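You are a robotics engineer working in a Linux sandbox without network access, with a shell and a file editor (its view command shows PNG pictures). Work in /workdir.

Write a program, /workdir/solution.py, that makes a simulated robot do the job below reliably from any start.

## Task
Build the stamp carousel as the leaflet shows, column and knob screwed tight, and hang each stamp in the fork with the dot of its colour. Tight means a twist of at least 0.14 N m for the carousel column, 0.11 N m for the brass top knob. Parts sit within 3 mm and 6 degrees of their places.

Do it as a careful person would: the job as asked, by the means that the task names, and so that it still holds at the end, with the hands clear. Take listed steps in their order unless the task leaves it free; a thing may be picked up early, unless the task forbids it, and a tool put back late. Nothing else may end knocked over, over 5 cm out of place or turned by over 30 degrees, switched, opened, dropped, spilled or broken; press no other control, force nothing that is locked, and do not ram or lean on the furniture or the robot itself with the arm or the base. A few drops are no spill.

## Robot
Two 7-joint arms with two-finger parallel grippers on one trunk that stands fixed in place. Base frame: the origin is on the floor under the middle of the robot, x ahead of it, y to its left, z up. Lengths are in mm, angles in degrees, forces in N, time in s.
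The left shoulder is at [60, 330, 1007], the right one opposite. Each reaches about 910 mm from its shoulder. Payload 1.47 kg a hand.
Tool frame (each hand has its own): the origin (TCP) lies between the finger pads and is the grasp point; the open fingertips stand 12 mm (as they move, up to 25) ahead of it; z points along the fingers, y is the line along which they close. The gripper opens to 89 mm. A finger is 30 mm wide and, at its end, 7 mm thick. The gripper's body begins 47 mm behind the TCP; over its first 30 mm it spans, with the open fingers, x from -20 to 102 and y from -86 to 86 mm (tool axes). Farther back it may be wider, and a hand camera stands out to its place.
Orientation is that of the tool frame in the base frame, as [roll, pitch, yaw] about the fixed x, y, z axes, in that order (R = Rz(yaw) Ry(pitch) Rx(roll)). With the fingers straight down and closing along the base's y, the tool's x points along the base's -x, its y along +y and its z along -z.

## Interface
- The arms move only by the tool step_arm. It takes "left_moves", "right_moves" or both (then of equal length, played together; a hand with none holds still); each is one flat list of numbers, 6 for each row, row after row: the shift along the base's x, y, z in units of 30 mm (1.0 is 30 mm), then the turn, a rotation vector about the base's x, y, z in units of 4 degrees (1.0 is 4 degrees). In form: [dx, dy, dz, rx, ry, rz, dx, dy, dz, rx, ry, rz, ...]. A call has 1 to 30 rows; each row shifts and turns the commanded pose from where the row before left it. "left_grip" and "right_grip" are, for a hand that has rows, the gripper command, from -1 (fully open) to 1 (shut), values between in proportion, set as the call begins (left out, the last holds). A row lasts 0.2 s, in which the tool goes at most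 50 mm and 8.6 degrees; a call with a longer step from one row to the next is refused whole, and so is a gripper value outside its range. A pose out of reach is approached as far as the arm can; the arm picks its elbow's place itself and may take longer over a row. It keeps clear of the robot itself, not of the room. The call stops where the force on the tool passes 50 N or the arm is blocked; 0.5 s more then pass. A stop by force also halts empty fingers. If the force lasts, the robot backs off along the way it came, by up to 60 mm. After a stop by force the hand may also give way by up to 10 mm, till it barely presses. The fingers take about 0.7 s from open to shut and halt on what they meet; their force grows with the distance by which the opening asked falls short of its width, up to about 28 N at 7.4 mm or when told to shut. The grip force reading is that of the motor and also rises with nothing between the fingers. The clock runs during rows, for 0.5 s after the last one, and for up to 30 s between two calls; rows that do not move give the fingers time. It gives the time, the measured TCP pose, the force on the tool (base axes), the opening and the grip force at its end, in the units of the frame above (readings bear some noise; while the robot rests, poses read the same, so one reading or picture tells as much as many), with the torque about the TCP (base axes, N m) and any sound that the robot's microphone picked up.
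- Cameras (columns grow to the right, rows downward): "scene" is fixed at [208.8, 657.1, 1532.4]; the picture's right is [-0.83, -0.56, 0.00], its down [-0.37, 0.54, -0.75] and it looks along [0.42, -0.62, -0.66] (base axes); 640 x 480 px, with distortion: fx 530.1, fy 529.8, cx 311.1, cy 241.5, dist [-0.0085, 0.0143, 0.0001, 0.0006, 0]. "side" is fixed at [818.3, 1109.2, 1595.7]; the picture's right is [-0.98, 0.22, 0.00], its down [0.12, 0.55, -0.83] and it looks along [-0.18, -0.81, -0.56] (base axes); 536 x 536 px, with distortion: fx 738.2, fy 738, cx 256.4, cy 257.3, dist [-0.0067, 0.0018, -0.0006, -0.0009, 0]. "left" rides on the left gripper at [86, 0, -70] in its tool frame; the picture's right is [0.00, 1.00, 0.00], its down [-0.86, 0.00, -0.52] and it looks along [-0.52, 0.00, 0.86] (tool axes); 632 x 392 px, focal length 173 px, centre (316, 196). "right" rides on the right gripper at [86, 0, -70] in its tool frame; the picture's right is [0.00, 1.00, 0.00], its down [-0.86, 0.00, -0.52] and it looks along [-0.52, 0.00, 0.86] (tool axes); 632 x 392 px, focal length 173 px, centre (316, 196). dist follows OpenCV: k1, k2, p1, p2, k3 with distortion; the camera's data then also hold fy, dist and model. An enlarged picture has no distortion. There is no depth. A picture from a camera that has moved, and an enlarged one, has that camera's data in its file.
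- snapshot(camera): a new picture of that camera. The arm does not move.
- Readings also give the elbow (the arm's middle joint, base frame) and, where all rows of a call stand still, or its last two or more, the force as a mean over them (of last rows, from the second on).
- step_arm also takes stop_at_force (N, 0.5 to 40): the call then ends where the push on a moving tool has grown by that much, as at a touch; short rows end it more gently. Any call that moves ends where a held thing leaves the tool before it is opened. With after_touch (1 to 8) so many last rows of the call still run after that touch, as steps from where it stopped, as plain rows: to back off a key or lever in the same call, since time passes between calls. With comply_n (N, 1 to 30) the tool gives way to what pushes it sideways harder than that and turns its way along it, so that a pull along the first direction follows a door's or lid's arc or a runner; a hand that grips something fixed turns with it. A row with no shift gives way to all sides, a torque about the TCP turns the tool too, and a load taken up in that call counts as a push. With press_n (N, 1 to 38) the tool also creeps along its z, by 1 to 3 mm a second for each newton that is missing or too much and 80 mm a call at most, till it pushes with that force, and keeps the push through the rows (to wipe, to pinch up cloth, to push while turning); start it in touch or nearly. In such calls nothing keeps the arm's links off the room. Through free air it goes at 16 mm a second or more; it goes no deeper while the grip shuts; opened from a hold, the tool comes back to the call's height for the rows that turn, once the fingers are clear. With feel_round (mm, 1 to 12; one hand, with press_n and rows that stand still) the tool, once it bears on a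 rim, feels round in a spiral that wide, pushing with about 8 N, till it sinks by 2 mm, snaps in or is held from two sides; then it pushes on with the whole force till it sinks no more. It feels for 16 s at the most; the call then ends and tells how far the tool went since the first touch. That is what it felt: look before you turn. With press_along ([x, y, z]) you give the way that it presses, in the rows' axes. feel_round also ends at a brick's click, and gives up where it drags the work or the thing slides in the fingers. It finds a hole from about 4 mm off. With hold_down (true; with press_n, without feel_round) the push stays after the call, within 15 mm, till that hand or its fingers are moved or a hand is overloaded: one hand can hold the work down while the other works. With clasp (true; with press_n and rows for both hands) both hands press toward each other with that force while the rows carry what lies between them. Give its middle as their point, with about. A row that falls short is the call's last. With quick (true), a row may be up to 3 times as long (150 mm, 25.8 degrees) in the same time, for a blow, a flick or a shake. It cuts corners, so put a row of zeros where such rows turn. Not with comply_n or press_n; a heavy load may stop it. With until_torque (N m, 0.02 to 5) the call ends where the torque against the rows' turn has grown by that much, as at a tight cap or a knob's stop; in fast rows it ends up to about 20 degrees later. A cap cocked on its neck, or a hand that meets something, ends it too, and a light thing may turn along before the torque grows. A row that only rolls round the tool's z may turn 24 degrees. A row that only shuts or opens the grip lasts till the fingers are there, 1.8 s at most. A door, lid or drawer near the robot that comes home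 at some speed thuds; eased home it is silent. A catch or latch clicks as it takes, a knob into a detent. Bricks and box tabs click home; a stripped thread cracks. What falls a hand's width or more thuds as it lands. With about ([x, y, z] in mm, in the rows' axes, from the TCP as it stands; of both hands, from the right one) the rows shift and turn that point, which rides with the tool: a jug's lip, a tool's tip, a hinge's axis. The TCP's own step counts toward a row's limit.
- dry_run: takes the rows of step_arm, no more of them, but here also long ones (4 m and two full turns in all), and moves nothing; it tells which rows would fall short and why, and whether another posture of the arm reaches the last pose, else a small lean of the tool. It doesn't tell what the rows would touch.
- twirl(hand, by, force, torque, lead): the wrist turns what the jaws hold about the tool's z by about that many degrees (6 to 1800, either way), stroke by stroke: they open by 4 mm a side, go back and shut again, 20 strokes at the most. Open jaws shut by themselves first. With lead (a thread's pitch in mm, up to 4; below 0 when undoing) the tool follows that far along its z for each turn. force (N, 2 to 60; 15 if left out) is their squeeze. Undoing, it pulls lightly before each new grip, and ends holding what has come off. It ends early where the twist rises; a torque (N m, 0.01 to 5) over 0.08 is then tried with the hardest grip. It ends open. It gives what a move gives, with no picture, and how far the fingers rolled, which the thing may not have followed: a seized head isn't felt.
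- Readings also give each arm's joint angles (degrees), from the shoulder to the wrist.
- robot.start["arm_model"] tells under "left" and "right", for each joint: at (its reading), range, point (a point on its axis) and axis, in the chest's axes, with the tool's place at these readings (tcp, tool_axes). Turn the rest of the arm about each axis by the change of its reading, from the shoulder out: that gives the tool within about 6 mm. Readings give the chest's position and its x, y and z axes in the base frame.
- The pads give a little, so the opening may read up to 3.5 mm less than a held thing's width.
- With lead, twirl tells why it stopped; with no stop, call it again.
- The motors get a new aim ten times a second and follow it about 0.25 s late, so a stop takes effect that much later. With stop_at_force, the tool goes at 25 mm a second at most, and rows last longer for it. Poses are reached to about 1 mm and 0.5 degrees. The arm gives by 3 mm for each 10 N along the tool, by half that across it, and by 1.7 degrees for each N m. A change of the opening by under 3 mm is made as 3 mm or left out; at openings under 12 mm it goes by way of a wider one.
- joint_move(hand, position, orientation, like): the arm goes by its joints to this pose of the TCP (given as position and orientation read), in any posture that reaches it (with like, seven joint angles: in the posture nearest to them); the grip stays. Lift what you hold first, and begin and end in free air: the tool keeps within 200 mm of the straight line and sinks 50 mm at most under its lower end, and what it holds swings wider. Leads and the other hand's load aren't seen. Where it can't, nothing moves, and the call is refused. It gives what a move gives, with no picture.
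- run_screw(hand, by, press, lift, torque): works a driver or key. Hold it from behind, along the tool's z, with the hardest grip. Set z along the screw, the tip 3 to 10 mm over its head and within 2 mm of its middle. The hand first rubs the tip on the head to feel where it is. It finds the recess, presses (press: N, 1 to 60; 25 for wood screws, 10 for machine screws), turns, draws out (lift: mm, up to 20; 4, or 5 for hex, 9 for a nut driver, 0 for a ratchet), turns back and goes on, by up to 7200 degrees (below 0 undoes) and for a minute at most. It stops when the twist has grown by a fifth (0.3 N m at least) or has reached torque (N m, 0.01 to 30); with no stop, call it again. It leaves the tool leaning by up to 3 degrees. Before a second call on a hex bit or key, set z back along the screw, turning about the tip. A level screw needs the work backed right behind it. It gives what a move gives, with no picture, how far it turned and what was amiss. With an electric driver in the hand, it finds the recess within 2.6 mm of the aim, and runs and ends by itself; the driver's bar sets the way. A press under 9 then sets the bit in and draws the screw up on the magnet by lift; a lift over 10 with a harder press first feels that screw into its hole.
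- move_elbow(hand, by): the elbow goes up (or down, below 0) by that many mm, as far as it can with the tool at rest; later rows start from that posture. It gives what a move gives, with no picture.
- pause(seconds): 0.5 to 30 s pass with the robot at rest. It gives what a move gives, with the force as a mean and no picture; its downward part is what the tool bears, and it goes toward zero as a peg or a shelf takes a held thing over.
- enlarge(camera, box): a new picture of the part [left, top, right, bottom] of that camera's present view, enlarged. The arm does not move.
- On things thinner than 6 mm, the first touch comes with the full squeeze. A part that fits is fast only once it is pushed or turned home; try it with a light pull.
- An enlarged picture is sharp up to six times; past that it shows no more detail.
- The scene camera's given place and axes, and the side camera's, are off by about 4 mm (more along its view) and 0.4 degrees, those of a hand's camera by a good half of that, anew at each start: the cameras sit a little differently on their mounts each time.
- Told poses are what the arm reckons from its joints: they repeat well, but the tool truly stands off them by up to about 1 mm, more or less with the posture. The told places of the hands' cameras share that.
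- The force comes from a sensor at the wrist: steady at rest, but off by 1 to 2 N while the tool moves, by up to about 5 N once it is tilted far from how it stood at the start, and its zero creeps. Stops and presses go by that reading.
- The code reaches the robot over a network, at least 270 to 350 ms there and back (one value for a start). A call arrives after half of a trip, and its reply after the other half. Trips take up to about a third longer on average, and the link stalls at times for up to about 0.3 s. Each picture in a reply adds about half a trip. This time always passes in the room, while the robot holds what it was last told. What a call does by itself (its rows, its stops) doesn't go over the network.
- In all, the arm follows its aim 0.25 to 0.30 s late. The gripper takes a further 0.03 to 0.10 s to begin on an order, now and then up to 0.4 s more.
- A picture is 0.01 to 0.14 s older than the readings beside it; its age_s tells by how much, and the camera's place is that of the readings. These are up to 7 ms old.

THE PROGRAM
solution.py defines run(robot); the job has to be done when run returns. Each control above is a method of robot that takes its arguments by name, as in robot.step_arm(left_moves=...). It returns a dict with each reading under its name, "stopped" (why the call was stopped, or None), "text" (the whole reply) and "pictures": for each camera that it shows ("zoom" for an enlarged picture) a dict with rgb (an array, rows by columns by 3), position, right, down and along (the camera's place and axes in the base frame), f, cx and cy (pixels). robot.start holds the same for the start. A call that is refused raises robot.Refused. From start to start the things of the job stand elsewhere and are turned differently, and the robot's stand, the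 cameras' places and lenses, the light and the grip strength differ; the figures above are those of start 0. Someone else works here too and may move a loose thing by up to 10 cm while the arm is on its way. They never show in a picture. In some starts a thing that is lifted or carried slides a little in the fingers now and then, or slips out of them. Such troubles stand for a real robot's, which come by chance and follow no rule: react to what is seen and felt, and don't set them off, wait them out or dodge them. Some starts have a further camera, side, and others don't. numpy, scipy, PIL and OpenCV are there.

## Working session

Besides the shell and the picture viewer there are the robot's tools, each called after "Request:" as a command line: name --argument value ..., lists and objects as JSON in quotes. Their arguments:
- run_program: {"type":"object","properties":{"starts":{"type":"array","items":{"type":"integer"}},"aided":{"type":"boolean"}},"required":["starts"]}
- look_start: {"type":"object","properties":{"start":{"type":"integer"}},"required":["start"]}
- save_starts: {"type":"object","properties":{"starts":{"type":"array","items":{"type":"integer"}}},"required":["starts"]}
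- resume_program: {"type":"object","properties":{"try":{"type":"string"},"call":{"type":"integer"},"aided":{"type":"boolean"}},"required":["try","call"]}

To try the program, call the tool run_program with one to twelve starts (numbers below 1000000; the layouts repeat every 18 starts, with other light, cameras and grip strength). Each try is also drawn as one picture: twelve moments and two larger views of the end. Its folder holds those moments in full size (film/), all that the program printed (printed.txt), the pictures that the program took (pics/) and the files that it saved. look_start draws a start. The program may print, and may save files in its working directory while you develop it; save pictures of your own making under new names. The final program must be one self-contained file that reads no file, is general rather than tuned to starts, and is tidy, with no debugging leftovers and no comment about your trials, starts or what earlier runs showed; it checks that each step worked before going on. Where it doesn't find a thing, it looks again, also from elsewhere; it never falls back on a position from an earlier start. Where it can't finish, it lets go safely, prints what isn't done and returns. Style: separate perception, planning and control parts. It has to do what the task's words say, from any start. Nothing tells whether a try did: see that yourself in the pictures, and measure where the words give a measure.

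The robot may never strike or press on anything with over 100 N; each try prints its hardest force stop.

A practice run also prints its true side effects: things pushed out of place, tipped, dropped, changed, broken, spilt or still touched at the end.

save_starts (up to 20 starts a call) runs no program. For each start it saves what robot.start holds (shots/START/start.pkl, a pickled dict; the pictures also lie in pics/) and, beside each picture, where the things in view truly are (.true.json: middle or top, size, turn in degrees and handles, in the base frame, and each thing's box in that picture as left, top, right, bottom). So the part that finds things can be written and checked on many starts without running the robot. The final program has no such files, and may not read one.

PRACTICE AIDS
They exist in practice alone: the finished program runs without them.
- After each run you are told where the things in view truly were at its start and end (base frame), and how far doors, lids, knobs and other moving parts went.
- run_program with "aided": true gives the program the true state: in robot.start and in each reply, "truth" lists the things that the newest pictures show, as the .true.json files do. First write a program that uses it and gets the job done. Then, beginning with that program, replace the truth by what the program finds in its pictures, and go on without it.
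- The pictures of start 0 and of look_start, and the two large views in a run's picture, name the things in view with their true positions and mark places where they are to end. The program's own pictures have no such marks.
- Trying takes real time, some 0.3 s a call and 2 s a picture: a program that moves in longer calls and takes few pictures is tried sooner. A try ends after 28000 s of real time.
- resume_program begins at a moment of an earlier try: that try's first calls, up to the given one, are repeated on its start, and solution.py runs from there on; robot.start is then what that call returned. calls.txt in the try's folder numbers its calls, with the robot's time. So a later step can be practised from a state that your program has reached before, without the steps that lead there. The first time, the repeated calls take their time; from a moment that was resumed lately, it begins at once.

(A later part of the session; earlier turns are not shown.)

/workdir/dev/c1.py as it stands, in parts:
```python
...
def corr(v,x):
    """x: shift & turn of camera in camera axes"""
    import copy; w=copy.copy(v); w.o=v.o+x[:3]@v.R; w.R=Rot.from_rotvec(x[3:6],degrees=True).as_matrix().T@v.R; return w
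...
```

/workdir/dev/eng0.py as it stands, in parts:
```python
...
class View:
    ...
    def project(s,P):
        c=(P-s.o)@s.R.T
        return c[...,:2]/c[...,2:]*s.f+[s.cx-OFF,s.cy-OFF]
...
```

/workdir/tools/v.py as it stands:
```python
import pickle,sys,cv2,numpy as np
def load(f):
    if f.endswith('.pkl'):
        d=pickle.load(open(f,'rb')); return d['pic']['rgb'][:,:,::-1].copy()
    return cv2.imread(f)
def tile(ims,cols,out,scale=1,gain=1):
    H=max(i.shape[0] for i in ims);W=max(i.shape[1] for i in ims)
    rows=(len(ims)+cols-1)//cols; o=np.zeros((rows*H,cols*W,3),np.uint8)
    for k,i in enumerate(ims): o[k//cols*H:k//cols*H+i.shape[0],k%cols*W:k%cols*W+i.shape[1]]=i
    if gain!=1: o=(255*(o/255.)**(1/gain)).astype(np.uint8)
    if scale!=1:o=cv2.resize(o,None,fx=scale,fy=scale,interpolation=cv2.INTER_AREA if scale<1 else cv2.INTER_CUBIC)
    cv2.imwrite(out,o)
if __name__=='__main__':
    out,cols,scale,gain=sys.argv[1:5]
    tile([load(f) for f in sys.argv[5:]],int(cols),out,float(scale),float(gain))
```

```bash
cd /workdir; python3 tools/v.py view/a.png 2 1 1 runs/010_start18/sv_left330.pkl runs/010_start18/sv_left60.pkl runs/010_start18/sv_right-60.pkl runs/010_start18/sv_right-330.pkl; cat dev/e4.py; cat dev/c1.py; ls runs/010_start18
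```

```text
def run(robot):
    b=B(robot); b.cams=robot.start['pictures']
    T={t['name']:t for t in robot.start['truth']}
    def box(h,bx,tag):
        r=b.call('enlarge',camera=h,box=bx); b.save(tag,r['pictures']['zoom'])
        for t in r['truth']: T[t['name']]=t
    def high(h): p=b.pose(h)[0]; b.go(h,[p[0],p[1],1130])
    high('left'); high('right')
    b.mv('left',[420,480,1130],20); 
    for y in(-60,-330):
        b.mv('right',[470,y,1120],0,35); box('right',[110,0,522,256],f'sv_right{y}'); b.rep1('right')
    b.mv('right',[420,-480,1130],-20)
    for y in(60,330):
        b.mv('left',[470,y,1120],0,35); box('left',[110,0,522,256],f'sv_left{y}'); b.rep1('left')
    W=np.array(T['carousel wheel']['centre']); W[2]=803; h='left'
    if len(sys.argv)<99:
        for k,(az,tl,z,dx) in enumerate([(0,31,1000,-40),(0,31,990,0),(90,0,985,0),(-90,0,985,0),(170,0,985,0),(60,0,985,-60)]):
            b.mv(h,[W[0]+dx,W[1],z],az,tl); b.zoom(h,W,60,f'w{k}')
            if k==1:
                for w in(89,50,20):
                    b.grip(h,w); box(h,[196,185,436,334] if w>60 else [236,190,396,289],f'f{w}')
                b.grip(h,89)
    pickle.dump(T,open('T.pkl','wb'))
import sys
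import sys,glob; sys.path[:0]=['dev','tools']
from eng0 import *; from v import tile
from scipy.optimize import least_squares
np.set_printoptions(precision=2,suppress=True,linewidth=200)
def L(f):
    d=pickle.load(open(f,'rb')); v=View(d['pic']); v.st=d['state']; return v
MR=np.array([[0,1,0],[-.8556,0,-.5176],[-.5176,0,.8556]]); 
def corr(v,x):
    """x: shift & turn of camera in camera axes"""
    import copy; w=copy.copy(v); w.o=v.o+x[:3]@v.R; w.R=Rot.from_rotvec(x[3:6],degrees=True).as_matrix().T@v.R; return w
if __name__=='__main__':
  out={}
  for d in sorted(glob.glob('runs/010_*')):
    T=pickle.load(open(d+'/T.pkl','rb'))['carousel wheel']
    vs=[L(f'{d}/w{k}.pkl') for k in range(6)]
    imgs=[cv2.GaussianBlur(v.rgb.astype(np.float32),(0,0),.8) for v in vs]
    def dots(c,yaw,r=32,rd=6):
        return [lathe([(rd,0)])+[c[0]+r*np.cos(np.radians(yaw+30+60*k)),c[1]+r*np.sin(np.radians(yaw+30+60*k)),c[2]] for k in range(6)]
    def model(x,k): return corr(vs[k],x),dots(x[6:9],x[9],x[10],x[11])
    x0=np.r_[np.zeros(6),T['centre'][:2],803,T['yaw'],32,6]
    x,e,sd=fit(model,x0,vs,imgs,[5]*3+[1]*3+[3,3,3,3,2,1],rngs=(20,14,8,5,3,2,2))
    # per-view residual
    res=[]
    for k in range(6):
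        y,e2,_=fit(lambda y,_:(corr(vs[k],x),dots(y[:3],y[3],x[10],x[11])),x[6:10],[vs[k]],[imgs[k]],[3,3,3,3],rngs=(5,3,2))
        res.append(y-x[6:10])
    print(d[-2:],x[:6],x[6:10]-x0[6:10],x[10:],'%.2f'%e,'rms',np.sqrt((np.array(res)**2).mean(0)))
    out[d]=x
  pickle.dump(out,open('dev/cal.pkl','wb'))
  v=vs[2]; p=np.array(v.st['left_position']); R=Rot.from_euler('xyz',v.st['left_orientation'],degrees=True).as_matrix(); print((v.o-p)@R, np.round(v.R@R,4).tolist())
  tile([L(f'runs/010_start{s}/f{w}.pkl').rgb[:,:,::-1] for s in(18,33) for w in (89,50,20)],3,'view/a.png',0.8,1.6)
T.pkl
calls.txt
f20.pkl
f50.pkl
f89.pkl
film
film.png
pics
printed.txt
solution.py
sv_left330.pkl
sv_left60.pkl
sv_right-330.pkl
sv_right-60.pkl
w0.pkl
w1.pkl
w2.pkl
w3.pkl
w4.pkl
w5.pkl
```

View /workdir/view/a.png

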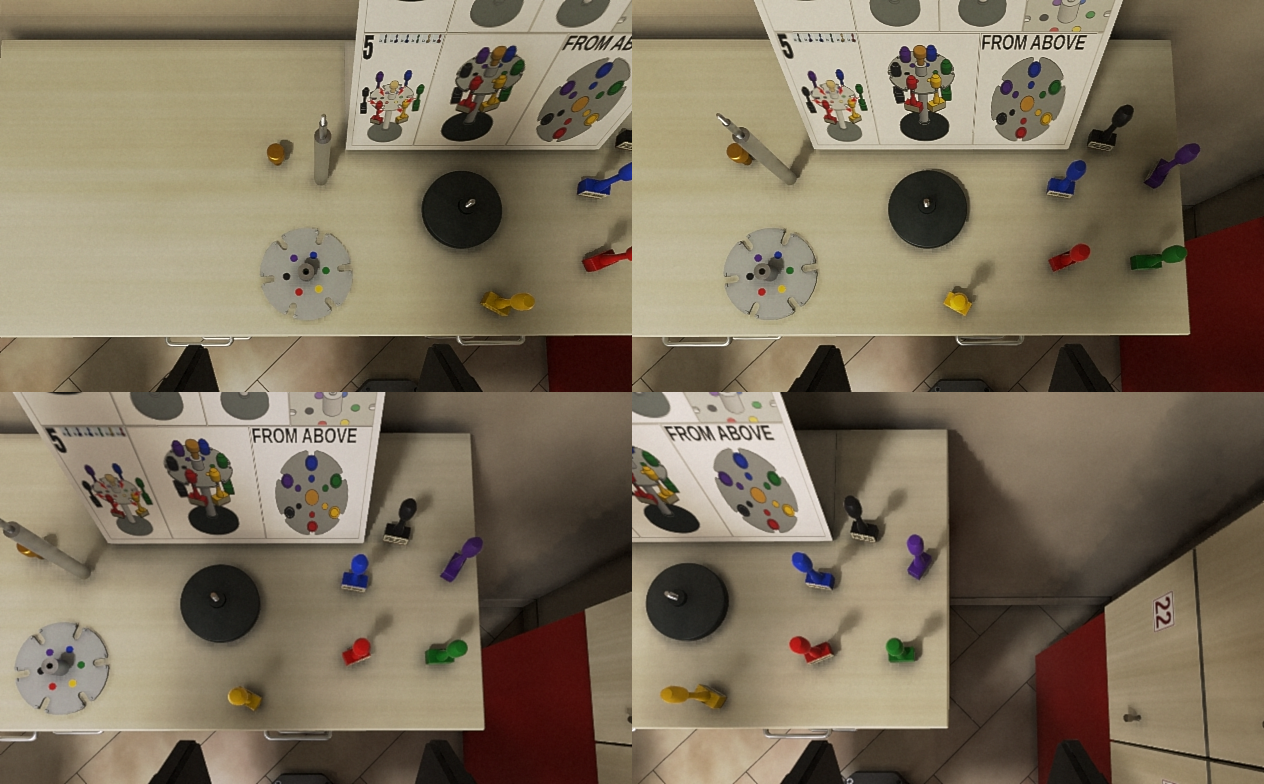

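View /workdir/start0/pics/000_scene.png

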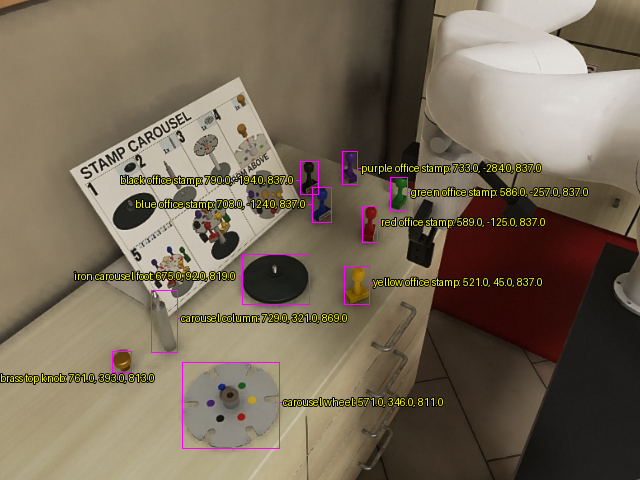

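```bash
cd /workdir; python3 tools/v.py view/a.png 3 0.75 1 runs/010_start*/sv_left60.pkl
```

```text
(no output)
```

View /workdir/view/a.png

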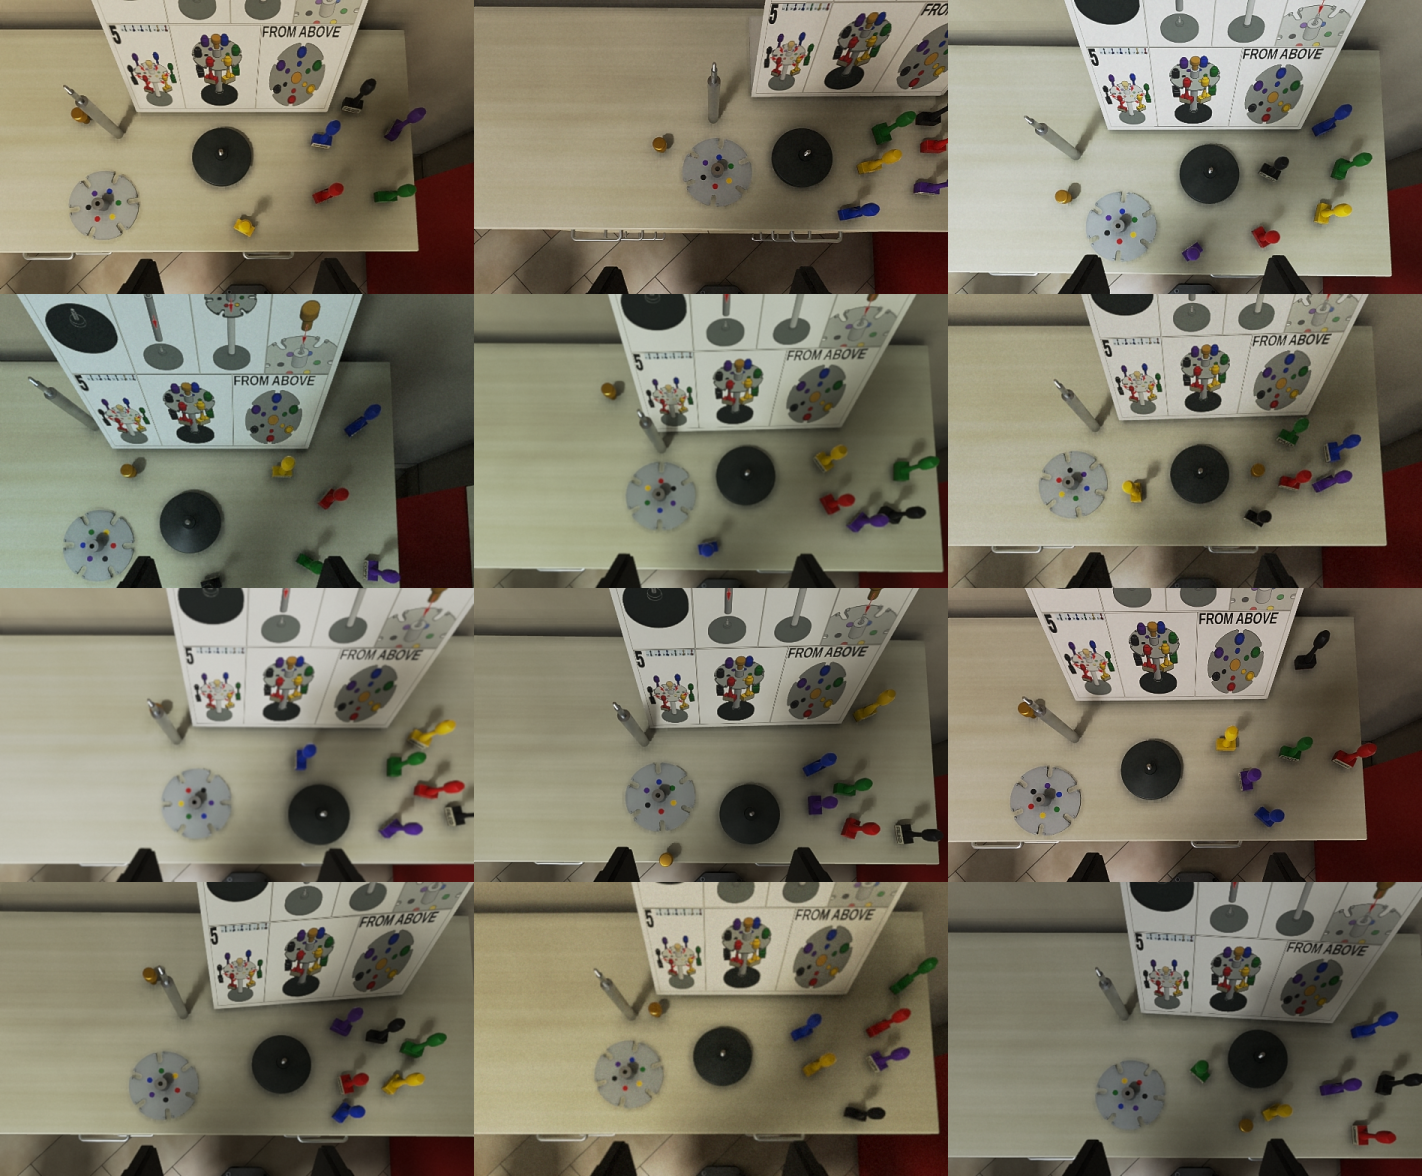

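```bash
cd /workdir; python3 tools/v.py view/a.png 3 0.75 1.8 runs/010_start18/f{89,50,20}.pkl runs/010_start33/f{89,50,20}.pkl; python3 - <<'E'
import pickle,numpy as np
np.set_printoptions(precision=2,suppress=True,linewidth=200)
for k,v in pickle.load(open('dev/cal.pkl','rb')).items(): print(k[-2:],v[:6])
s=pickle.load(open('shots/0/start.pkl','rb')); print(s.keys()); print(s['arm_model']); print(s['text'][:1500])
E
```

```text
18 [-0.64  1.65  0.31  0.22  0.08  0.28]
20 [ 1.06 -3.85  5.82 -0.25 -0.07  0.11]
21 [ 0.28  4.2   1.47  0.16 -0.03 -0.2 ]
22 [ 0.22 -0.05  3.26 -0.1  -0.39  0.05]
23 [-1.47 -0.34 -1.26 -0.15 -0.12 -0.02]
24 [ 0.88 -0.46 -5.03 -0.15  0.04 -0.15]
27 [-0.21  0.87  3.24  0.04 -0.29 -0.19]
28 [-2.41 -0.8  -2.13 -0.18  0.41 -0.13]
31 [-1.02 -2.58  1.31 -0.04  0.1   0.21]
32 [ 0.91 -2.06 -2.18  0.01 -0.21 -0.08]
33 [ 1.12 -0.12 -2.13 -0.14 -0.05  0.12]
34 [-0.27  1.4  -0.03  0.01  0.17  0.21]
dict_keys(['stopped', 'text', 'time', 'left_position', 'left_orientation', 'left_force', 'left_wrist_torque', 'left_width', 'left_finger_force', 'left_joint angles', 'left_elbow', 'right_position', 'right_orientation', 'right_force', 'right_wrist_torque', 'right_width', 'right_finger_force', 'right_joint angles', 'right_elbow', 'chest position', 'chest axes', 'pictures', 'arm_model'])
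{'left': {'at': [39.82, -19.37, -4.64, 118.8, -1.58, 80.21, -143.94], 'range': [[-175.0, 175.0], [-116.0, 118.0], [-175.0, 175.0], [-3.0, 181.0], [-175.0, 175.0], [-95.0, 178.0], [-175.0, 175.0]], 'point': [[60.0, 330.0, 0.0], [60.0, 330.0, 0.0], [-14.6, 392.2, 276.4], [26.0, 363.9, 293.8], [311.9, 161.0, 313.8], [311.9, 161.0, 313.8], [374.1, 116.4, 217.2]], 'axis': [[0.0, 0.0, -1.0], [0.6403, 0.7681, 0.0], [0.2547, -0.2124, -0.9434], [0.5796, 0.8144, -0.0268], [-0.801, 0.5755, 0.1647], [0.5835, 0.8121, 0.0004], [-0.0046, 0.0028, 1.0]], 'slides': [False, False, False, False, False, False, False], 'tcp': [374.8, 116.0, 67.4], 'tool_axes': [[-1.0, -0.0063, -0.0045], [-0.0063, 1.0, -0.0028], [0.0046, -0.0028, -1.0]]}, 'right': {'at': [84.03, -26.09, -49.69, 117.7, -19.97, 80.44, -139.04], 'range': [[-175.0, 175.0], [-116.0, 118.0], [-175.0, 175.0], [-3.0, 181.0], [-175.0, 175.0], [-95.0, 178.0], [-175.0, 175.0]], 'point': [[60.0, -330.0, 0.0], [60.0, -330.0, 0.0], [46.6, -458.1, 263.2], [89.6, -432.0, 278.1], [371.6, -223.2, 293.2], [371.6, -223.2, 293.2], [429.2, -173.6, 196.2]], 'axis': [[0.0, 0.0, 1.0], [-0.9946, 0.104, 0.0], [-0.0457, -0.4373, 0.8981], [-0.5721, 0.7485, 0.3353], [0.7463, 0.6447, -0.1657], [-0.6539, 0.7566, -0.0016], [0.0013, -0.001, -1.0]], 'slides': [False, False, False, False, False, False, False], 'tcp': [429.4, -173.8, 46.4], 'tool_axes': [[-1.0, 0.0021, -0.0013], [0.0021, 1.0, -0.001], [0.0013, -0.001, -1.0]]}}
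time: 0.0
left_position: [374.7, 116.1, 1074.3]
left_orientation: [-179.8, 0.3, -179.6]
left_force: [0.0, 0.0, 0.0]
left_wrist_torque: [0.0, 0.0, 0.0]
left_width: 88.8
left_finger_force: 0.0
left_joint angles: [39.8, -19.4, -4.6, 118.8, -1.6, 80.2, -143.9]
left_elbow: [26.0, 364.1, 1301.1]
right_position: [429.4, -173.9, 1053.5]
right_orientation: [-179.9, 0.1, 179.9]
right_force: [0.0, 0.0, 0.0]
right_wrist_torque: [0.0, 0.0, 0.0]
right_width: 88.8
right_finger_force: 0.1
right_joint angles: [84.0, -26.1, -49.7, 117.7, -20.0, 80.4, -139.0]
right_elbow: [89.9, -432.0, 1285.0]
chest position: [0.1, 0.2, 1007.1]
chest axes: [[1.0, 0.0, 0.0], [0.0, 1.0, 0.0], [0.0, 0.0, 1.0]]
```

View /workdir/view/a.png

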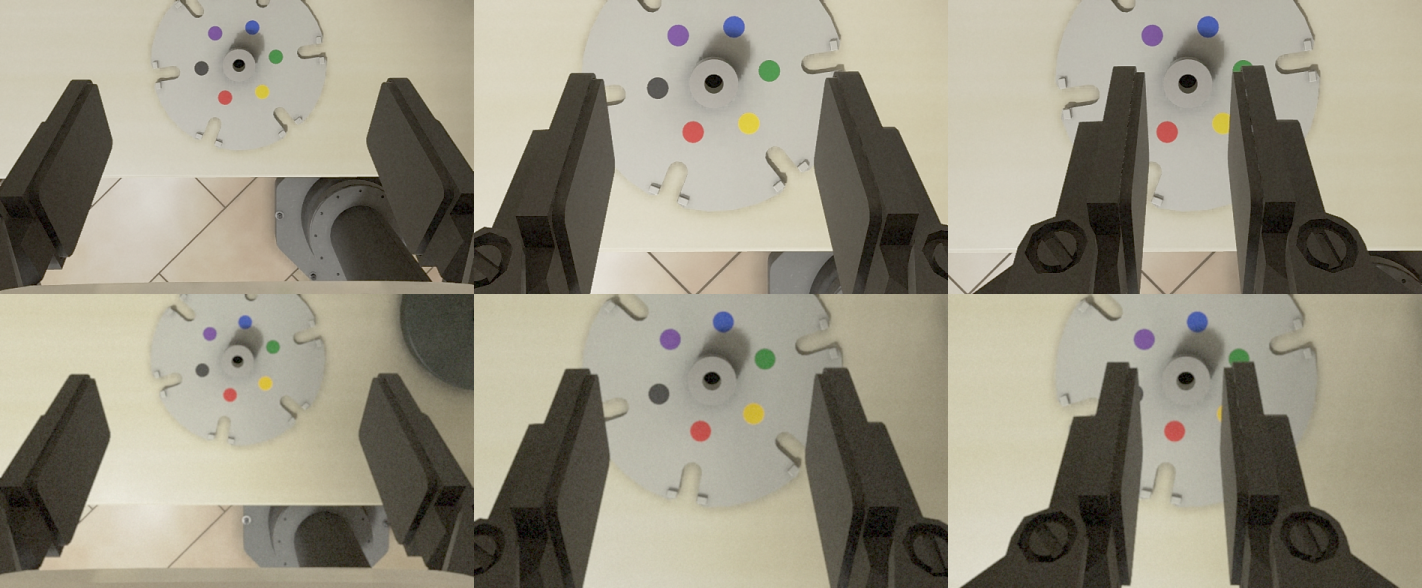

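```bash
cd /workdir; ls runs/004_start0/*.pkl; python3 tools/v.py view/a.png 3 0.8 1.3 runs/004_start0/g_*.pkl; python3 - <<'E'
import pickle
T=pickle.load(open('runs/010_start18/T.pkl','rb'))
for k,v in T.items():
    if 'red' in k or 'leaf' in k or 'column' in k: print(v)
print(T.keys())
E
tail -30 runs/009_start1/printed.txt | cut -c1-220
```

```text
runs/004_start0/g_side_x.pkl
runs/004_start0/g_side_y.pkl
runs/004_start0/g_w0.pkl
runs/004_start0/g_w22.pkl
runs/004_start0/g_w40.pkl
runs/004_start0/g_w60.pkl
runs/004_start0/g_w89.pkl
runs/004_start0/h_w0.pkl
runs/004_start0/h_w22.pkl
runs/004_start0/h_w40.pkl
runs/004_start0/h_w60.pkl
runs/004_start0/h_w89.pkl
runs/004_start0/snap2.pkl
runs/004_start0/snap3.pkl
runs/004_start0/snap4.pkl
runs/004_start0/snap5.pkl
runs/004_start0/wheel1.pkl
runs/004_start0/wheel2.pkl
{'name': 'red office stamp', 'centre': [589.0, -125.0, 837.0], 'size': [40.0, 24.0, 74.0], 'yaw': -68.0, 'tilt': 0, 'foot_top_z': [800.0, 874.0]}
{'name': 'carousel column', 'centre': [729.0, 321.0, 869.0], 'size': [22.0, 22.0, 139.0], 'yaw': 5.0, 'tilt': 0, 'foot_top_z': [800.0, 939.0]}
{'name': 'stamp carousel leaflet', 'centre': [874.0, 70.0, 933.0], 'size': [420.0, 193.0, 265.0], 'yaw': -90.0, 'tilt': 0, 'foot_top_z': [800.0, 1065.0]}
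dict_keys(['iron carousel foot', 'carousel wheel', 'red office stamp', 'yellow office stamp', 'green office stamp', 'blue office stamp', 'purple office stamp', 'black office stamp', 'carousel column', 'brass top knob', 'top card drawer', 'stamp carousel leaflet'])
grip 472.2 [474.9, -62.8, 883.6] [-179.7, -0.2, 0.4] F [-0.1, 0.0, -0.4] T [0.01, -0.01, 0.01] w 23.6 25.4 j7 33.4
{'name': 'black office stamp', 'centre': [474.0, -63.0, 967.0], 'size': [40.0, 24.0, 74.0], 'yaw': -100.0, 'tilt': 0, 'foot_top_z': [930.0, 1005.0]}
{'name': 'black office stamp', 'centre': [482.0, 94.0, 925.0], 'size': [40.0, 24.0, 74.0], 'yaw': -60.0, 'tilt': 0, 'foot_top_z': [887.0, 962.0]}
in 485.7 [514.6, 113.8, 971.7] [-179.9, -0.1, 39.9] F [-0.2, 0.1, -0.8] T [-0.01, -0.02, -0.01] w 23.6 25.1 j7 9.0
{'name': 'black office stamp', 'centre': [514.0, 113.0, 925.0], 'size': [40.0, 24.0, 74.0], 'yaw': -60.0, 'tilt': 0, 'foot_top_z': [888.0, 963.0]} {'name': 'carousel wheel', 'centre': [563.0, 143.0, 940.0], 'size': [150.
STOP stopped in row 13 (right hand): the force on the tool changed by as much as was asked; the
down 489.6 [514.7, 113.9, 961.6] [-179.9, -0.1, 39.9] F [-0.1, 0.1, 0.1] T [0.0, -0.02, 0.0] w 23.6 25.3 j7 9.0
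{'name': 'black office stamp', 'centre': [514.0, 113.0, 915.0], 'size': [40.0, 24.0, 74.0], 'yaw': -60.0, 'tilt': 0, 'foot_top_z': [878.0, 953.0]} {'name': 'carousel wheel', 'centre': [563.0, 143.0, 940.0], 'size': [150.
{'name': 'black office stamp', 'centre': [515.0, 113.0, 916.0], 'size': [40.0, 24.0, 74.0], 'yaw': -60.0, 'tilt': 0, 'foot_top_z': [879.0, 954.0]} {'name': 'carousel wheel', 'centre': [564.0, 143.0, 940.0], 'size': [150.
grip 507.8 [710.0, -264.8, 884.3] [-179.9, -19.8, -5.6] F [0.5, 0.1, -0.2] T [-0.01, 0.06, 0.01] w 23.6 25.6 j7 16.6
{'name': 'red office stamp', 'centre': [717.0, -267.0, 968.0], 'size': [40.0, 24.0, 74.0], 'yaw': -61.0, 'tilt': 1, 'foot_top_z': [931.0, 1006.0]}
{'name': 'red office stamp', 'centre': [565.0, 47.0, 926.0], 'size': [40.0, 24.0, 74.0], 'yaw': 1.0, 'tilt': 0, 'foot_top_z': [888.0, 963.0]}
in 523.0 [561.4, 80.2, 972.8] [179.9, -19.9, 56.4] F [0.7, -0.9, 0.0] T [0.11, 0.12, 0.07] w 23.6 24.9 j7 -18.1
{'name': 'red office stamp', 'centre': [566.0, 85.0, 926.0], 'size': [40.0, 24.0, 74.0], 'yaw': 1.0, 'tilt': 0, 'foot_top_z': [889.0, 963.0]} {'name': 'carousel wheel', 'centre': [564.0, 143.0, 940.0], 'size': [150.0, 14
STOP stopped in row 15 (right hand): the force on the tool changed by as much as was asked; the
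down 527.5 [561.2, 79.0, 962.2] [179.9, -20.3, 56.4] F [0.7, -0.1, 1.0] T [0.12, 0.06, 0.06] w 23.6 25.3 j7 -18.4
{'name': 'red office stamp', 'centre': [566.0, 85.0, 915.0], 'size': [40.0, 24.0, 74.0], 'yaw': 1.0, 'tilt': 1, 'foot_top_z': [878.0, 953.0]} {'name': 'carousel wheel', 'centre': [563.0, 143.0, 940.0], 'size': [150.0, 14
{'name': 'red office stamp', 'centre': [565.0, 85.0, 916.0], 'size': [40.0, 24.0, 74.0], 'yaw': 1.0, 'tilt': 0, 'foot_top_z': [879.0, 954.0]} {'name': 'carousel wheel', 'centre': [563.0, 143.0, 940.0], 'size': [150.0, 14
grip 541.6 [584.1, -20.6, 885.0] [-180.0, -19.9, 67.8] F [0.5, -0.7, 0.0] T [0.1, 0.07, 0.06] w 23.6 24.8 j7 -48.3
{'name': 'yellow office stamp', 'centre': [586.0, -14.0, 967.0], 'size': [40.0, 24.0, 74.0], 'yaw': -31.0, 'tilt': 1, 'foot_top_z': [930.0, 1005.0]}
{'name': 'yellow office stamp', 'centre': [647.0, 99.0, 925.0], 'size': [40.0, 24.0, 74.0], 'yaw': -118.0, 'tilt': 1, 'foot_top_z': [887.0, 962.0]}
in 556.9 [605.7, 118.8, 973.3] [179.9, -19.8, -18.1] F [0.6, 0.5, -0.2] T [-0.06, 0.09, -0.03] w 23.6 25.1 j7 65.7
{'name': 'yellow office stamp', 'centre': [613.0, 117.0, 925.0], 'size': [40.0, 24.0, 74.0], 'yaw': -118.0, 'tilt': 1, 'foot_top_z': [888.0, 963.0]} {'name': 'carousel wheel', 'centre': [563.0, 143.0, 940.0], 'size': [15
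STOP stopped in row 14 (right hand): the force on the tool changed by as much as was asked; the
down 561.0 [605.2, 118.4, 962.9] [-180.0, -19.9, -18.1] F [0.8, 0.6, 0.7] T [-0.06, 0.12, -0.02] w 23.6 25.2 j7 66.3
{'name': 'yellow office stamp', 'centre': [612.0, 117.0, 915.0], 'size': [40.0, 24.0, 74.0], 'yaw': -118.0, 'tilt': 1, 'foot_top_z': [878.0, 953.0]} {'name': 'carousel wheel', 'centre': [563.0, 143.0, 940.0], 'size': [15
{'name': 'yellow office stamp', 'centre': [612.0, 116.0, 916.0], 'size': [40.0, 24.0, 74.0], 'yaw': -118.0, 'tilt': 0, 'foot_top_z': [879.0, 954.0]} {'name': 'carousel wheel', 'centre': [563.0, 143.0, 940.0], 'size': [15
```

View /workdir/view/a.png

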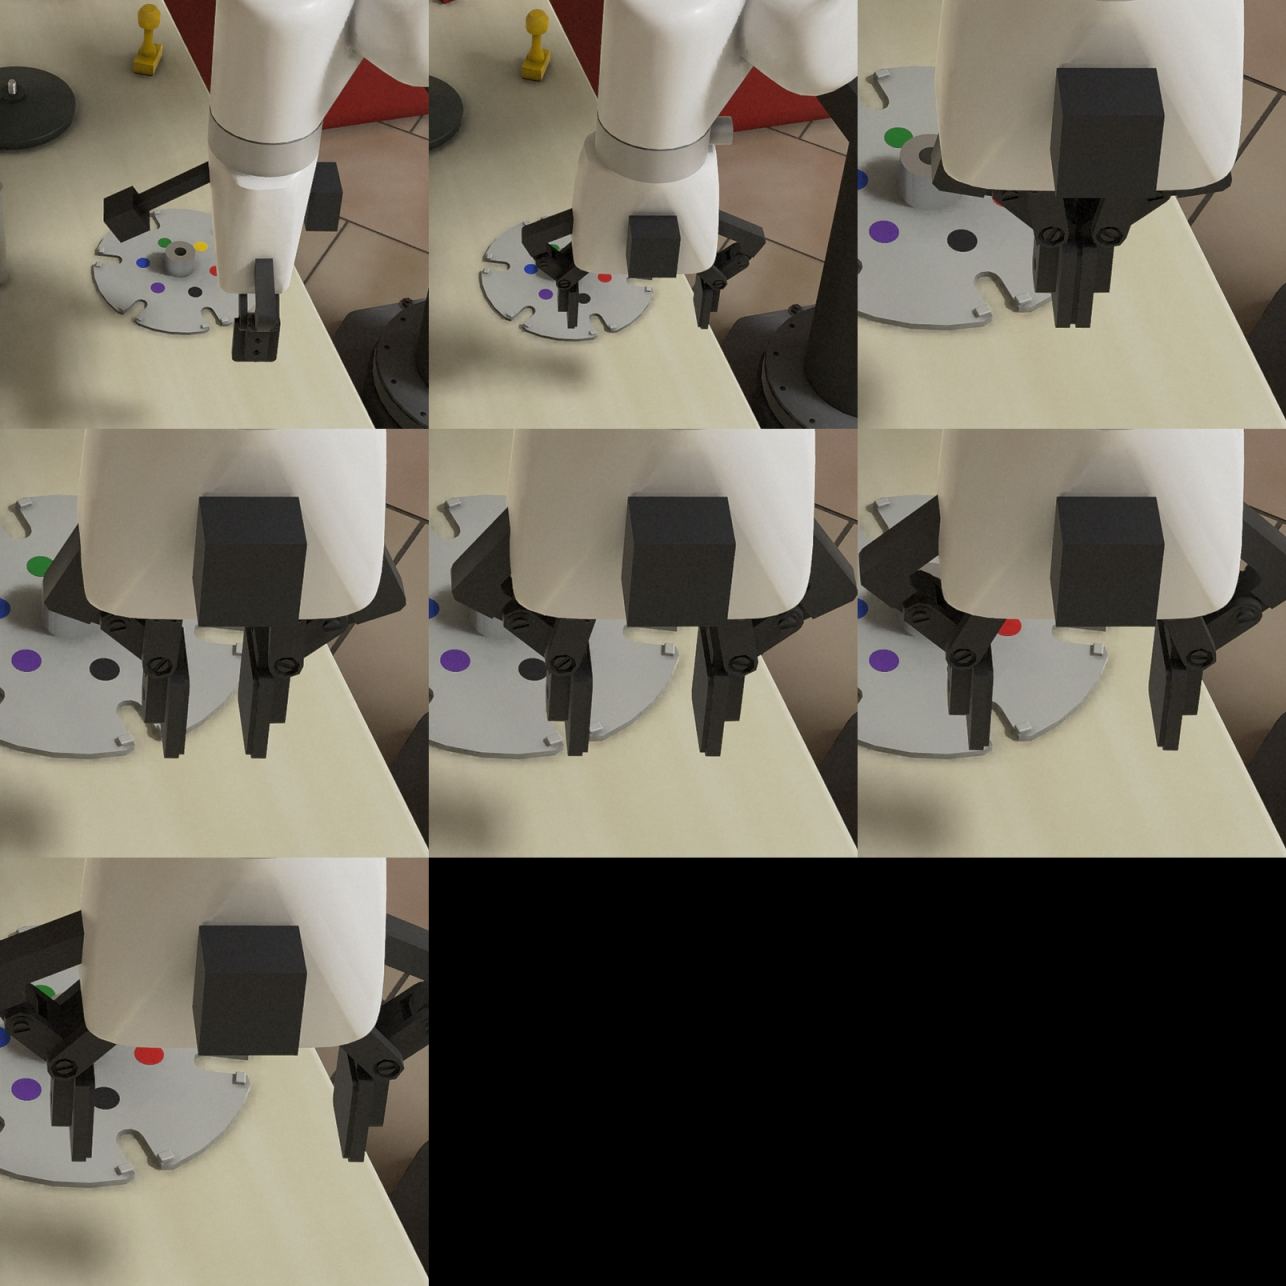

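```bash
cd /workdir; cat > dev/col1.py <<'E'
import sys,glob; sys.path[:0]=['dev','tools']
from eng0 import *; from c1 import L,corr; from v import tile
np.set_printoptions(precision=2,suppress=True,linewidth=200)
cal=pickle.load(open('dev/cal.pkl','rb'))
S={}; ims=[]
for d in sorted(glob.glob('runs/010_*')):
    T=pickle.load(open(d+'/T.pkl','rb')); refs=[]
    for n in('left330','left60','right-60','right-330'):
        v=L(f'{d}/sv_{n}.pkl')
        if 'left' in n: v=corr(v,cal[d])
        im=cv2.GaussianBlur(v.rgb.astype(np.float32),(0,0),1); c=np.log(im+6)
        def at(P,c=c):
            u=v.project(np.array(P,float)).reshape(-1,2); ok=(u[:,0]>2)&(u[:,0]<629)&(u[:,1]>2)&(u[:,1]<340); u=u[ok].round().astype(int); return c[u[:,1],u[:,0]]
        g=np.array([[x,y,800] for x in range(520,700,6) for y in range(-300,400,6)])
        t=at(g); ab=np.c_[t[:,0]-t[:,1],t[:,2]-t[:,1],t.mean(1)]; ref=np.median(ab,0); refs.append(ref)
        def add(k,P):
            t=at(P)
            if len(t): S.setdefault(k,[]).extend(np.c_[t[:,0]-t[:,1],t[:,2]-t[:,1],t.mean(1)]-ref)
        add('table',g[::7])
        for k,t in T.items():
            if 'centre' not in t: continue
            x,y=t['centre'][:2]
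            if 'office' in k: add(k[:6],[[x+a,y+b,z] for z in(62,) for a in(-5,0,5) for b in(-5,0,5)]+np.array([0,0,800]))
            if 'knob' in k: add('knob',[[x+a,y+b,822] for a in(-6,0,6) for b in(-6,0,6)])
            if 'column' in k: add('column',[[x+a,y+a,z] for z in range(810,900,10) for a in(-4,0,4)])
            if 'foot' in k: add('foot',[[x+45*np.cos(a),y+45*np.sin(a),811] for a in range(12)])
            if 'wheel' in k: add('wheel',[[x+46*np.cos(a),y+46*np.sin(a),803] for a in range(12)])
        if n=='left60' and d[-2:] in('18','22','23','34'):
            f=np.dstack([c[...,0]-c[...,1],c[...,2]-c[...,1],c.mean(2)])-ref
            ims+=[np.clip(128+f[...,1:2]*500,0,255).astype(np.uint8).repeat(3,2),np.clip(128+f[...,0:1]*500,0,255).astype(np.uint8).repeat(3,2)]
    print(d[-2:],np.array(refs).ravel())
for k,s in S.items(): print('%8s'%k,np.percentile(np.array(s),[10,50,90],axis=0).T.ravel())
tile(ims,2,'view/a.png',0.7)
E
python3 dev/col1.py
```

```text
18 [ 0.07 -0.25  4.82  0.07 -0.25  4.89  0.08 -0.19  4.92  0.09 -0.2   4.95]
20 [ 0.07 -0.2   4.92  0.06 -0.2   4.77  0.03 -0.15  4.82  0.04 -0.16  4.81]
21 [-0.01 -0.11  5.04 -0.01 -0.11  4.93 -0.02 -0.13  5.09 -0.02 -0.13  4.99]
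22 [-0.06 -0.15  4.74 -0.06 -0.15  4.66  0.03 -0.18  4.85  0.03 -0.19  4.82]
23 [-0.02 -0.2   4.78 -0.02 -0.2   4.67  0.01 -0.22  4.61  0.01 -0.22  4.62]
24 [ 0.03 -0.19  4.93  0.03 -0.19  4.75  0.02 -0.19  4.87  0.02 -0.2   4.78]
27 [ 0.01 -0.13  4.9   0.01 -0.14  4.99  0.06 -0.16  4.99  0.06 -0.16  4.83]
28 [ 0.02 -0.17  4.56  0.02 -0.17  4.74  0.05 -0.2   4.57  0.05 -0.21  4.55]
31 [ 0.07 -0.17  4.65  0.08 -0.18  4.74  0.04 -0.15  4.8   0.05 -0.16  4.75]
32 [ 0.02 -0.18  4.69  0.02 -0.18  4.68  0.03 -0.18  4.58  0.04 -0.18  4.62]
33 [ 0.06 -0.27  4.8   0.06 -0.27  4.72  0.04 -0.24  4.71  0.05 -0.24  4.77]
34 [ 0.01 -0.15  4.62  0.01 -0.15  4.59  0.08 -0.16  4.67  0.08 -0.16  4.55]
   table [-0.06  0.    0.02 -0.04  0.    0.1  -1.03 -0.    0.3 ]
    foot [-0.12 -0.09 -0.05  0.03  0.07  0.11 -1.47 -1.23 -0.98]
   wheel [-0.06 -0.05 -0.03  0.1   0.13  0.14 -0.26  0.05  0.25]
  yellow [ 0.11  0.2   0.23 -2.41 -1.96 -1.5  -0.82 -0.57 -0.27]
  column [-0.02 -0.01  0.   -0.    0.02  0.05 -0.45 -0.17 -0.03]
    knob [ 0.12  0.32  0.35 -1.12 -1.02 -0.16 -0.97 -0.73 -0.33]
  red of [ 1.3   1.59  1.75 -0.03  0.03  0.08 -1.21 -1.02 -0.78]
  green  [-1.15 -1.03 -0.8  -0.91 -0.84 -0.66 -1.26 -1.03 -0.82]
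  blue o [-0.53 -0.42 -0.3   0.99  1.18  1.29 -1.11 -0.82 -0.6 ]
  purple [ 0.41  0.52  0.58  0.93  1.16  1.25 -0.95 -0.64 -0.43]
  black  [-0.03  0.01  0.04  0.02  0.1   0.15 -1.7  -1.51 -1.2 ]
```

View /workdir/view/a.png

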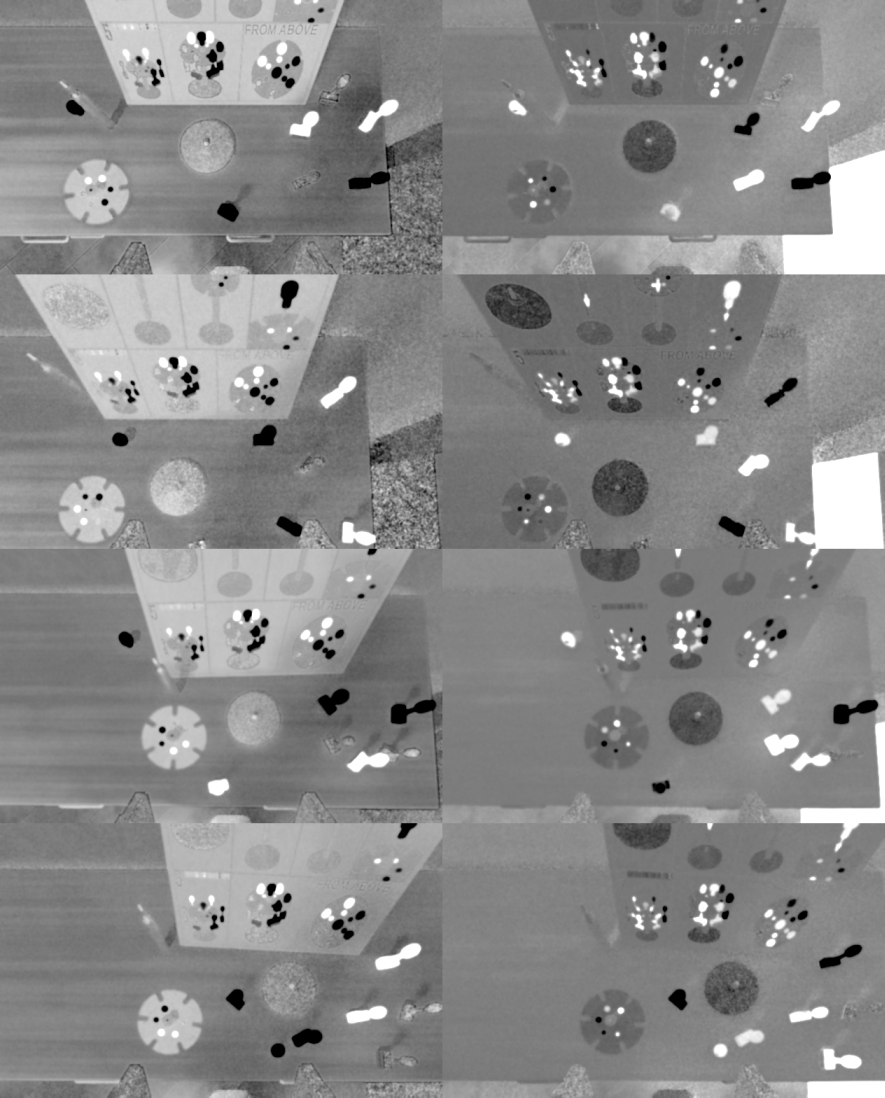

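```bash
cd /workdir; ls runs/009_start1/*.pkl runs/00[5-8]_start1/*.pkl | tr '\n' ' '; cat dev/m1.py | head -50; python3 tools/v.py view/a.png 3 0.7 1.5 $(ls runs/009_start1/s*.pkl | head -6)
```

```text
runs/005_start1/c0.pkl runs/005_start1/c1.pkl runs/005_start1/c2.pkl runs/005_start1/c3.pkl runs/005_start1/c4.pkl runs/005_start1/c5.pkl runs/007_start1/d0.pkl runs/007_start1/d1.pkl runs/007_start1/d2.pkl runs/007_start1/d3.pkl runs/007_start1/d4.pkl runs/007_start1/d5.pkl runs/007_start1/d6.pkl runs/008_start1/d4.pkl runs/008_start1/d5.pkl runs/008_start1/d6.pkl runs/009_start1/s0black.pkl runs/009_start1/s0red.pkl runs/009_start1/s0yellow.pkl runs/009_start1/s1black.pkl runs/009_start1/s1red.pkl runs/009_start1/s1yellow.pkl runs/009_start1/s2black.pkl runs/009_start1/s2red.pkl runs/009_start1/s2yellow.pkl runs/009_start1/s3black.pkl runs/009_start1/s3red.pkl runs/009_start1/s3yellow.pkl runs/009_start1/s4.pkl import sys; sys.path[:0]=['dev','tools']
from eng0 import *; from v import tile
import copy
np.set_printoptions(precision=2,suppress=True,linewidth=200)
D='runs/002_start0/pics/%03d_zoom.png'
def go(name,files,shape,d0,poses,loose=(),chroma=False):
    vs=[View(loadpng(D%f)) for f in files]
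    def feat(v):
        a=cv2.GaussianBlur(v.rgb.astype(np.float32),(0,0),1); l=np.log(a+12)
        return l-0.7*l.mean(2,keepdims=True) if chroma else l
    imgs=[feat(v) for v in vs]; nd=len(d0)
    def model(x,k):
        v=copy.copy(vs[k]); v.cx+=x[nd+2*k]; v.cy+=x[nd+2*k+1]
        P,yaw=poses[k]
        return v,[p@rz(yaw).T+P for p in shape(x[:nd])]
    x=np.r_[d0,np.zeros(2*len(vs))]
    for k,v in enumerate(vs):
        o=outline(v,model(x,k)[1]); gx=cv2.Sobel(imgs[k],-1,1,0,ksize=5);gy=cv2.Sobel(imgs[k],-1,0,1,ksize=5); best=(0,)
        for dx in range(-90,91,3):
            for dy in range(-90,91,3):
                u=np.clip(o[:,3]+dx,0,v.rgb.shape[1]-1).astype(int);w=np.clip(o[:,4]+dy,0,v.rgb.shape[0]-1).astype(int)
                s=np.sqrt(np.linalg.norm(gx[w,u]*o[:,5:6]+gy[w,u]*o[:,6:7],axis=1)).sum()
                if s>best[0]: best=(s,dx,dy)
        x[nd+2*k:nd+2*k+2]=best[1:]
    x,e,sd=fit(model,x,vs,imgs,[1]*nd+[100]*(2*len(vs)),rngs=(10,8,6,5,4,3,3,2,2),loose=loose)
    print(name,x[:nd],e,sd[:nd]); return [draw(*model(x,k),loose=loose) for k in range(len(vs))]
o=[]
def stamp(d):
    rt,rh,z1,z2,rb,zb,rn,zn,rf,zf,zk,lx,ly=d
    return [lathe([(rt,74),(rh,z1),(rh,z2),(rb,zb)]),lathe([(rn,zn),(rn,55)]),lathe([(rn,zn),(rf,zf),(rf,zk)]),box(-lx,lx,-ly,ly,2,zk),lathe([(rt,74)])]
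o+=go('stamp',[13,14,19,20],stamp,[8,12,68,58,9,52,4.8,32,8.5,20,15,20,12],[([521,45,800],61),([589,-125,800],-68)]*2,loose=(4,),chroma=True)
def col(d):
    r,z1,r2,z2,r3,z3,r4=d
    return [lathe([(r,0),(r,z1)]),lathe([(r2,z1),(r2,z2)]),lathe([(r3,z2),(r3,z3),(r4,139)]),lathe([(r,z1)]),lathe([(r2,z2)])]
o+=go('col',[10,17],col,[11,108,5,128,3,137.5,2],[([729,321,800],0)]*2,loose=(3,4))
def knob(d):
    r1,z1,r2,z2,r3,z3=d
    return [lathe([(r1,0),(r1,z1)]),lathe([(r2-1,z1),(r2,z1+1),(r2,z2),(r3,z3)])]
o+=go('knob',[11,18],knob,[8,15,14,25,12,27],[([761,393,800],0)]*2)
def foot(d):
    R,z1,rb,zb,rs,zs,rt=d
    return [lathe([(R,0),(R,z1),(R-3,z1+2)]),lathe([(rb,z1+2),(rb,zb)]),lathe([(rs,zb),(rs,zs),(rt,38)])]
o+=go('foot',[9,16],foot,[64,11,14,24,4,36.5,3],[([675,92,800],0)]*2,loose=(1,2))
tile(o,4,'view/a.png',0.8)
```

View /workdir/view/a.png

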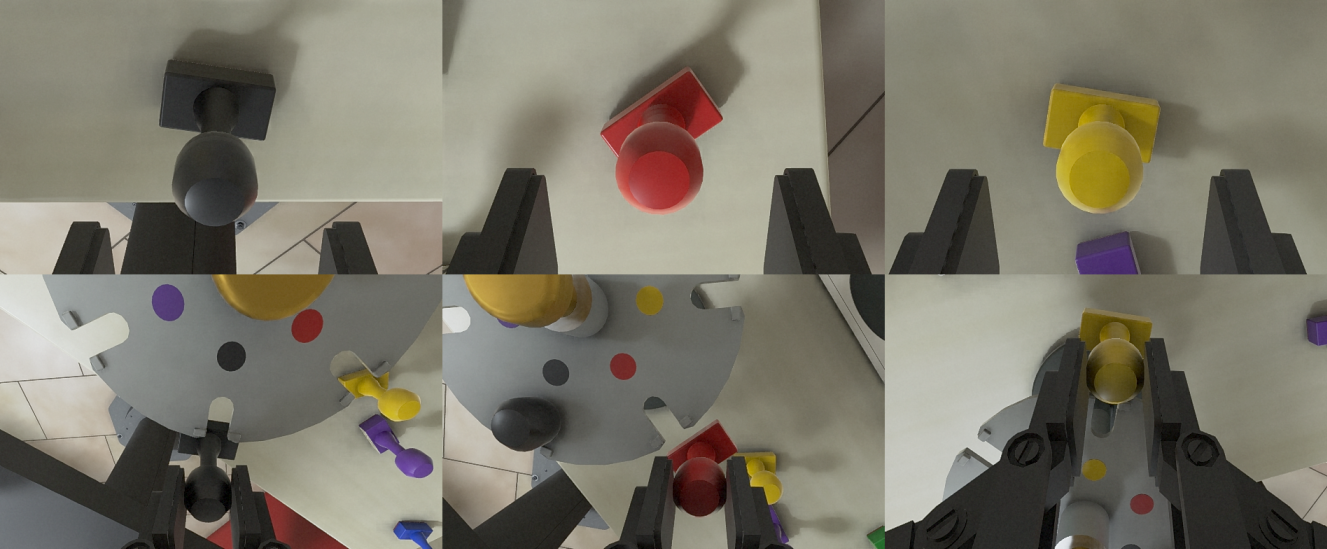

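```bash
cd /workdir; python3 tools/v.py view/a.png 4 0.55 1.5 runs/002_start0/pics/0{13,14,19,20}_zoom.png runs/002_start0/pics/0{09,16,11,18}_zoom.png
```

```text
(no output)
```

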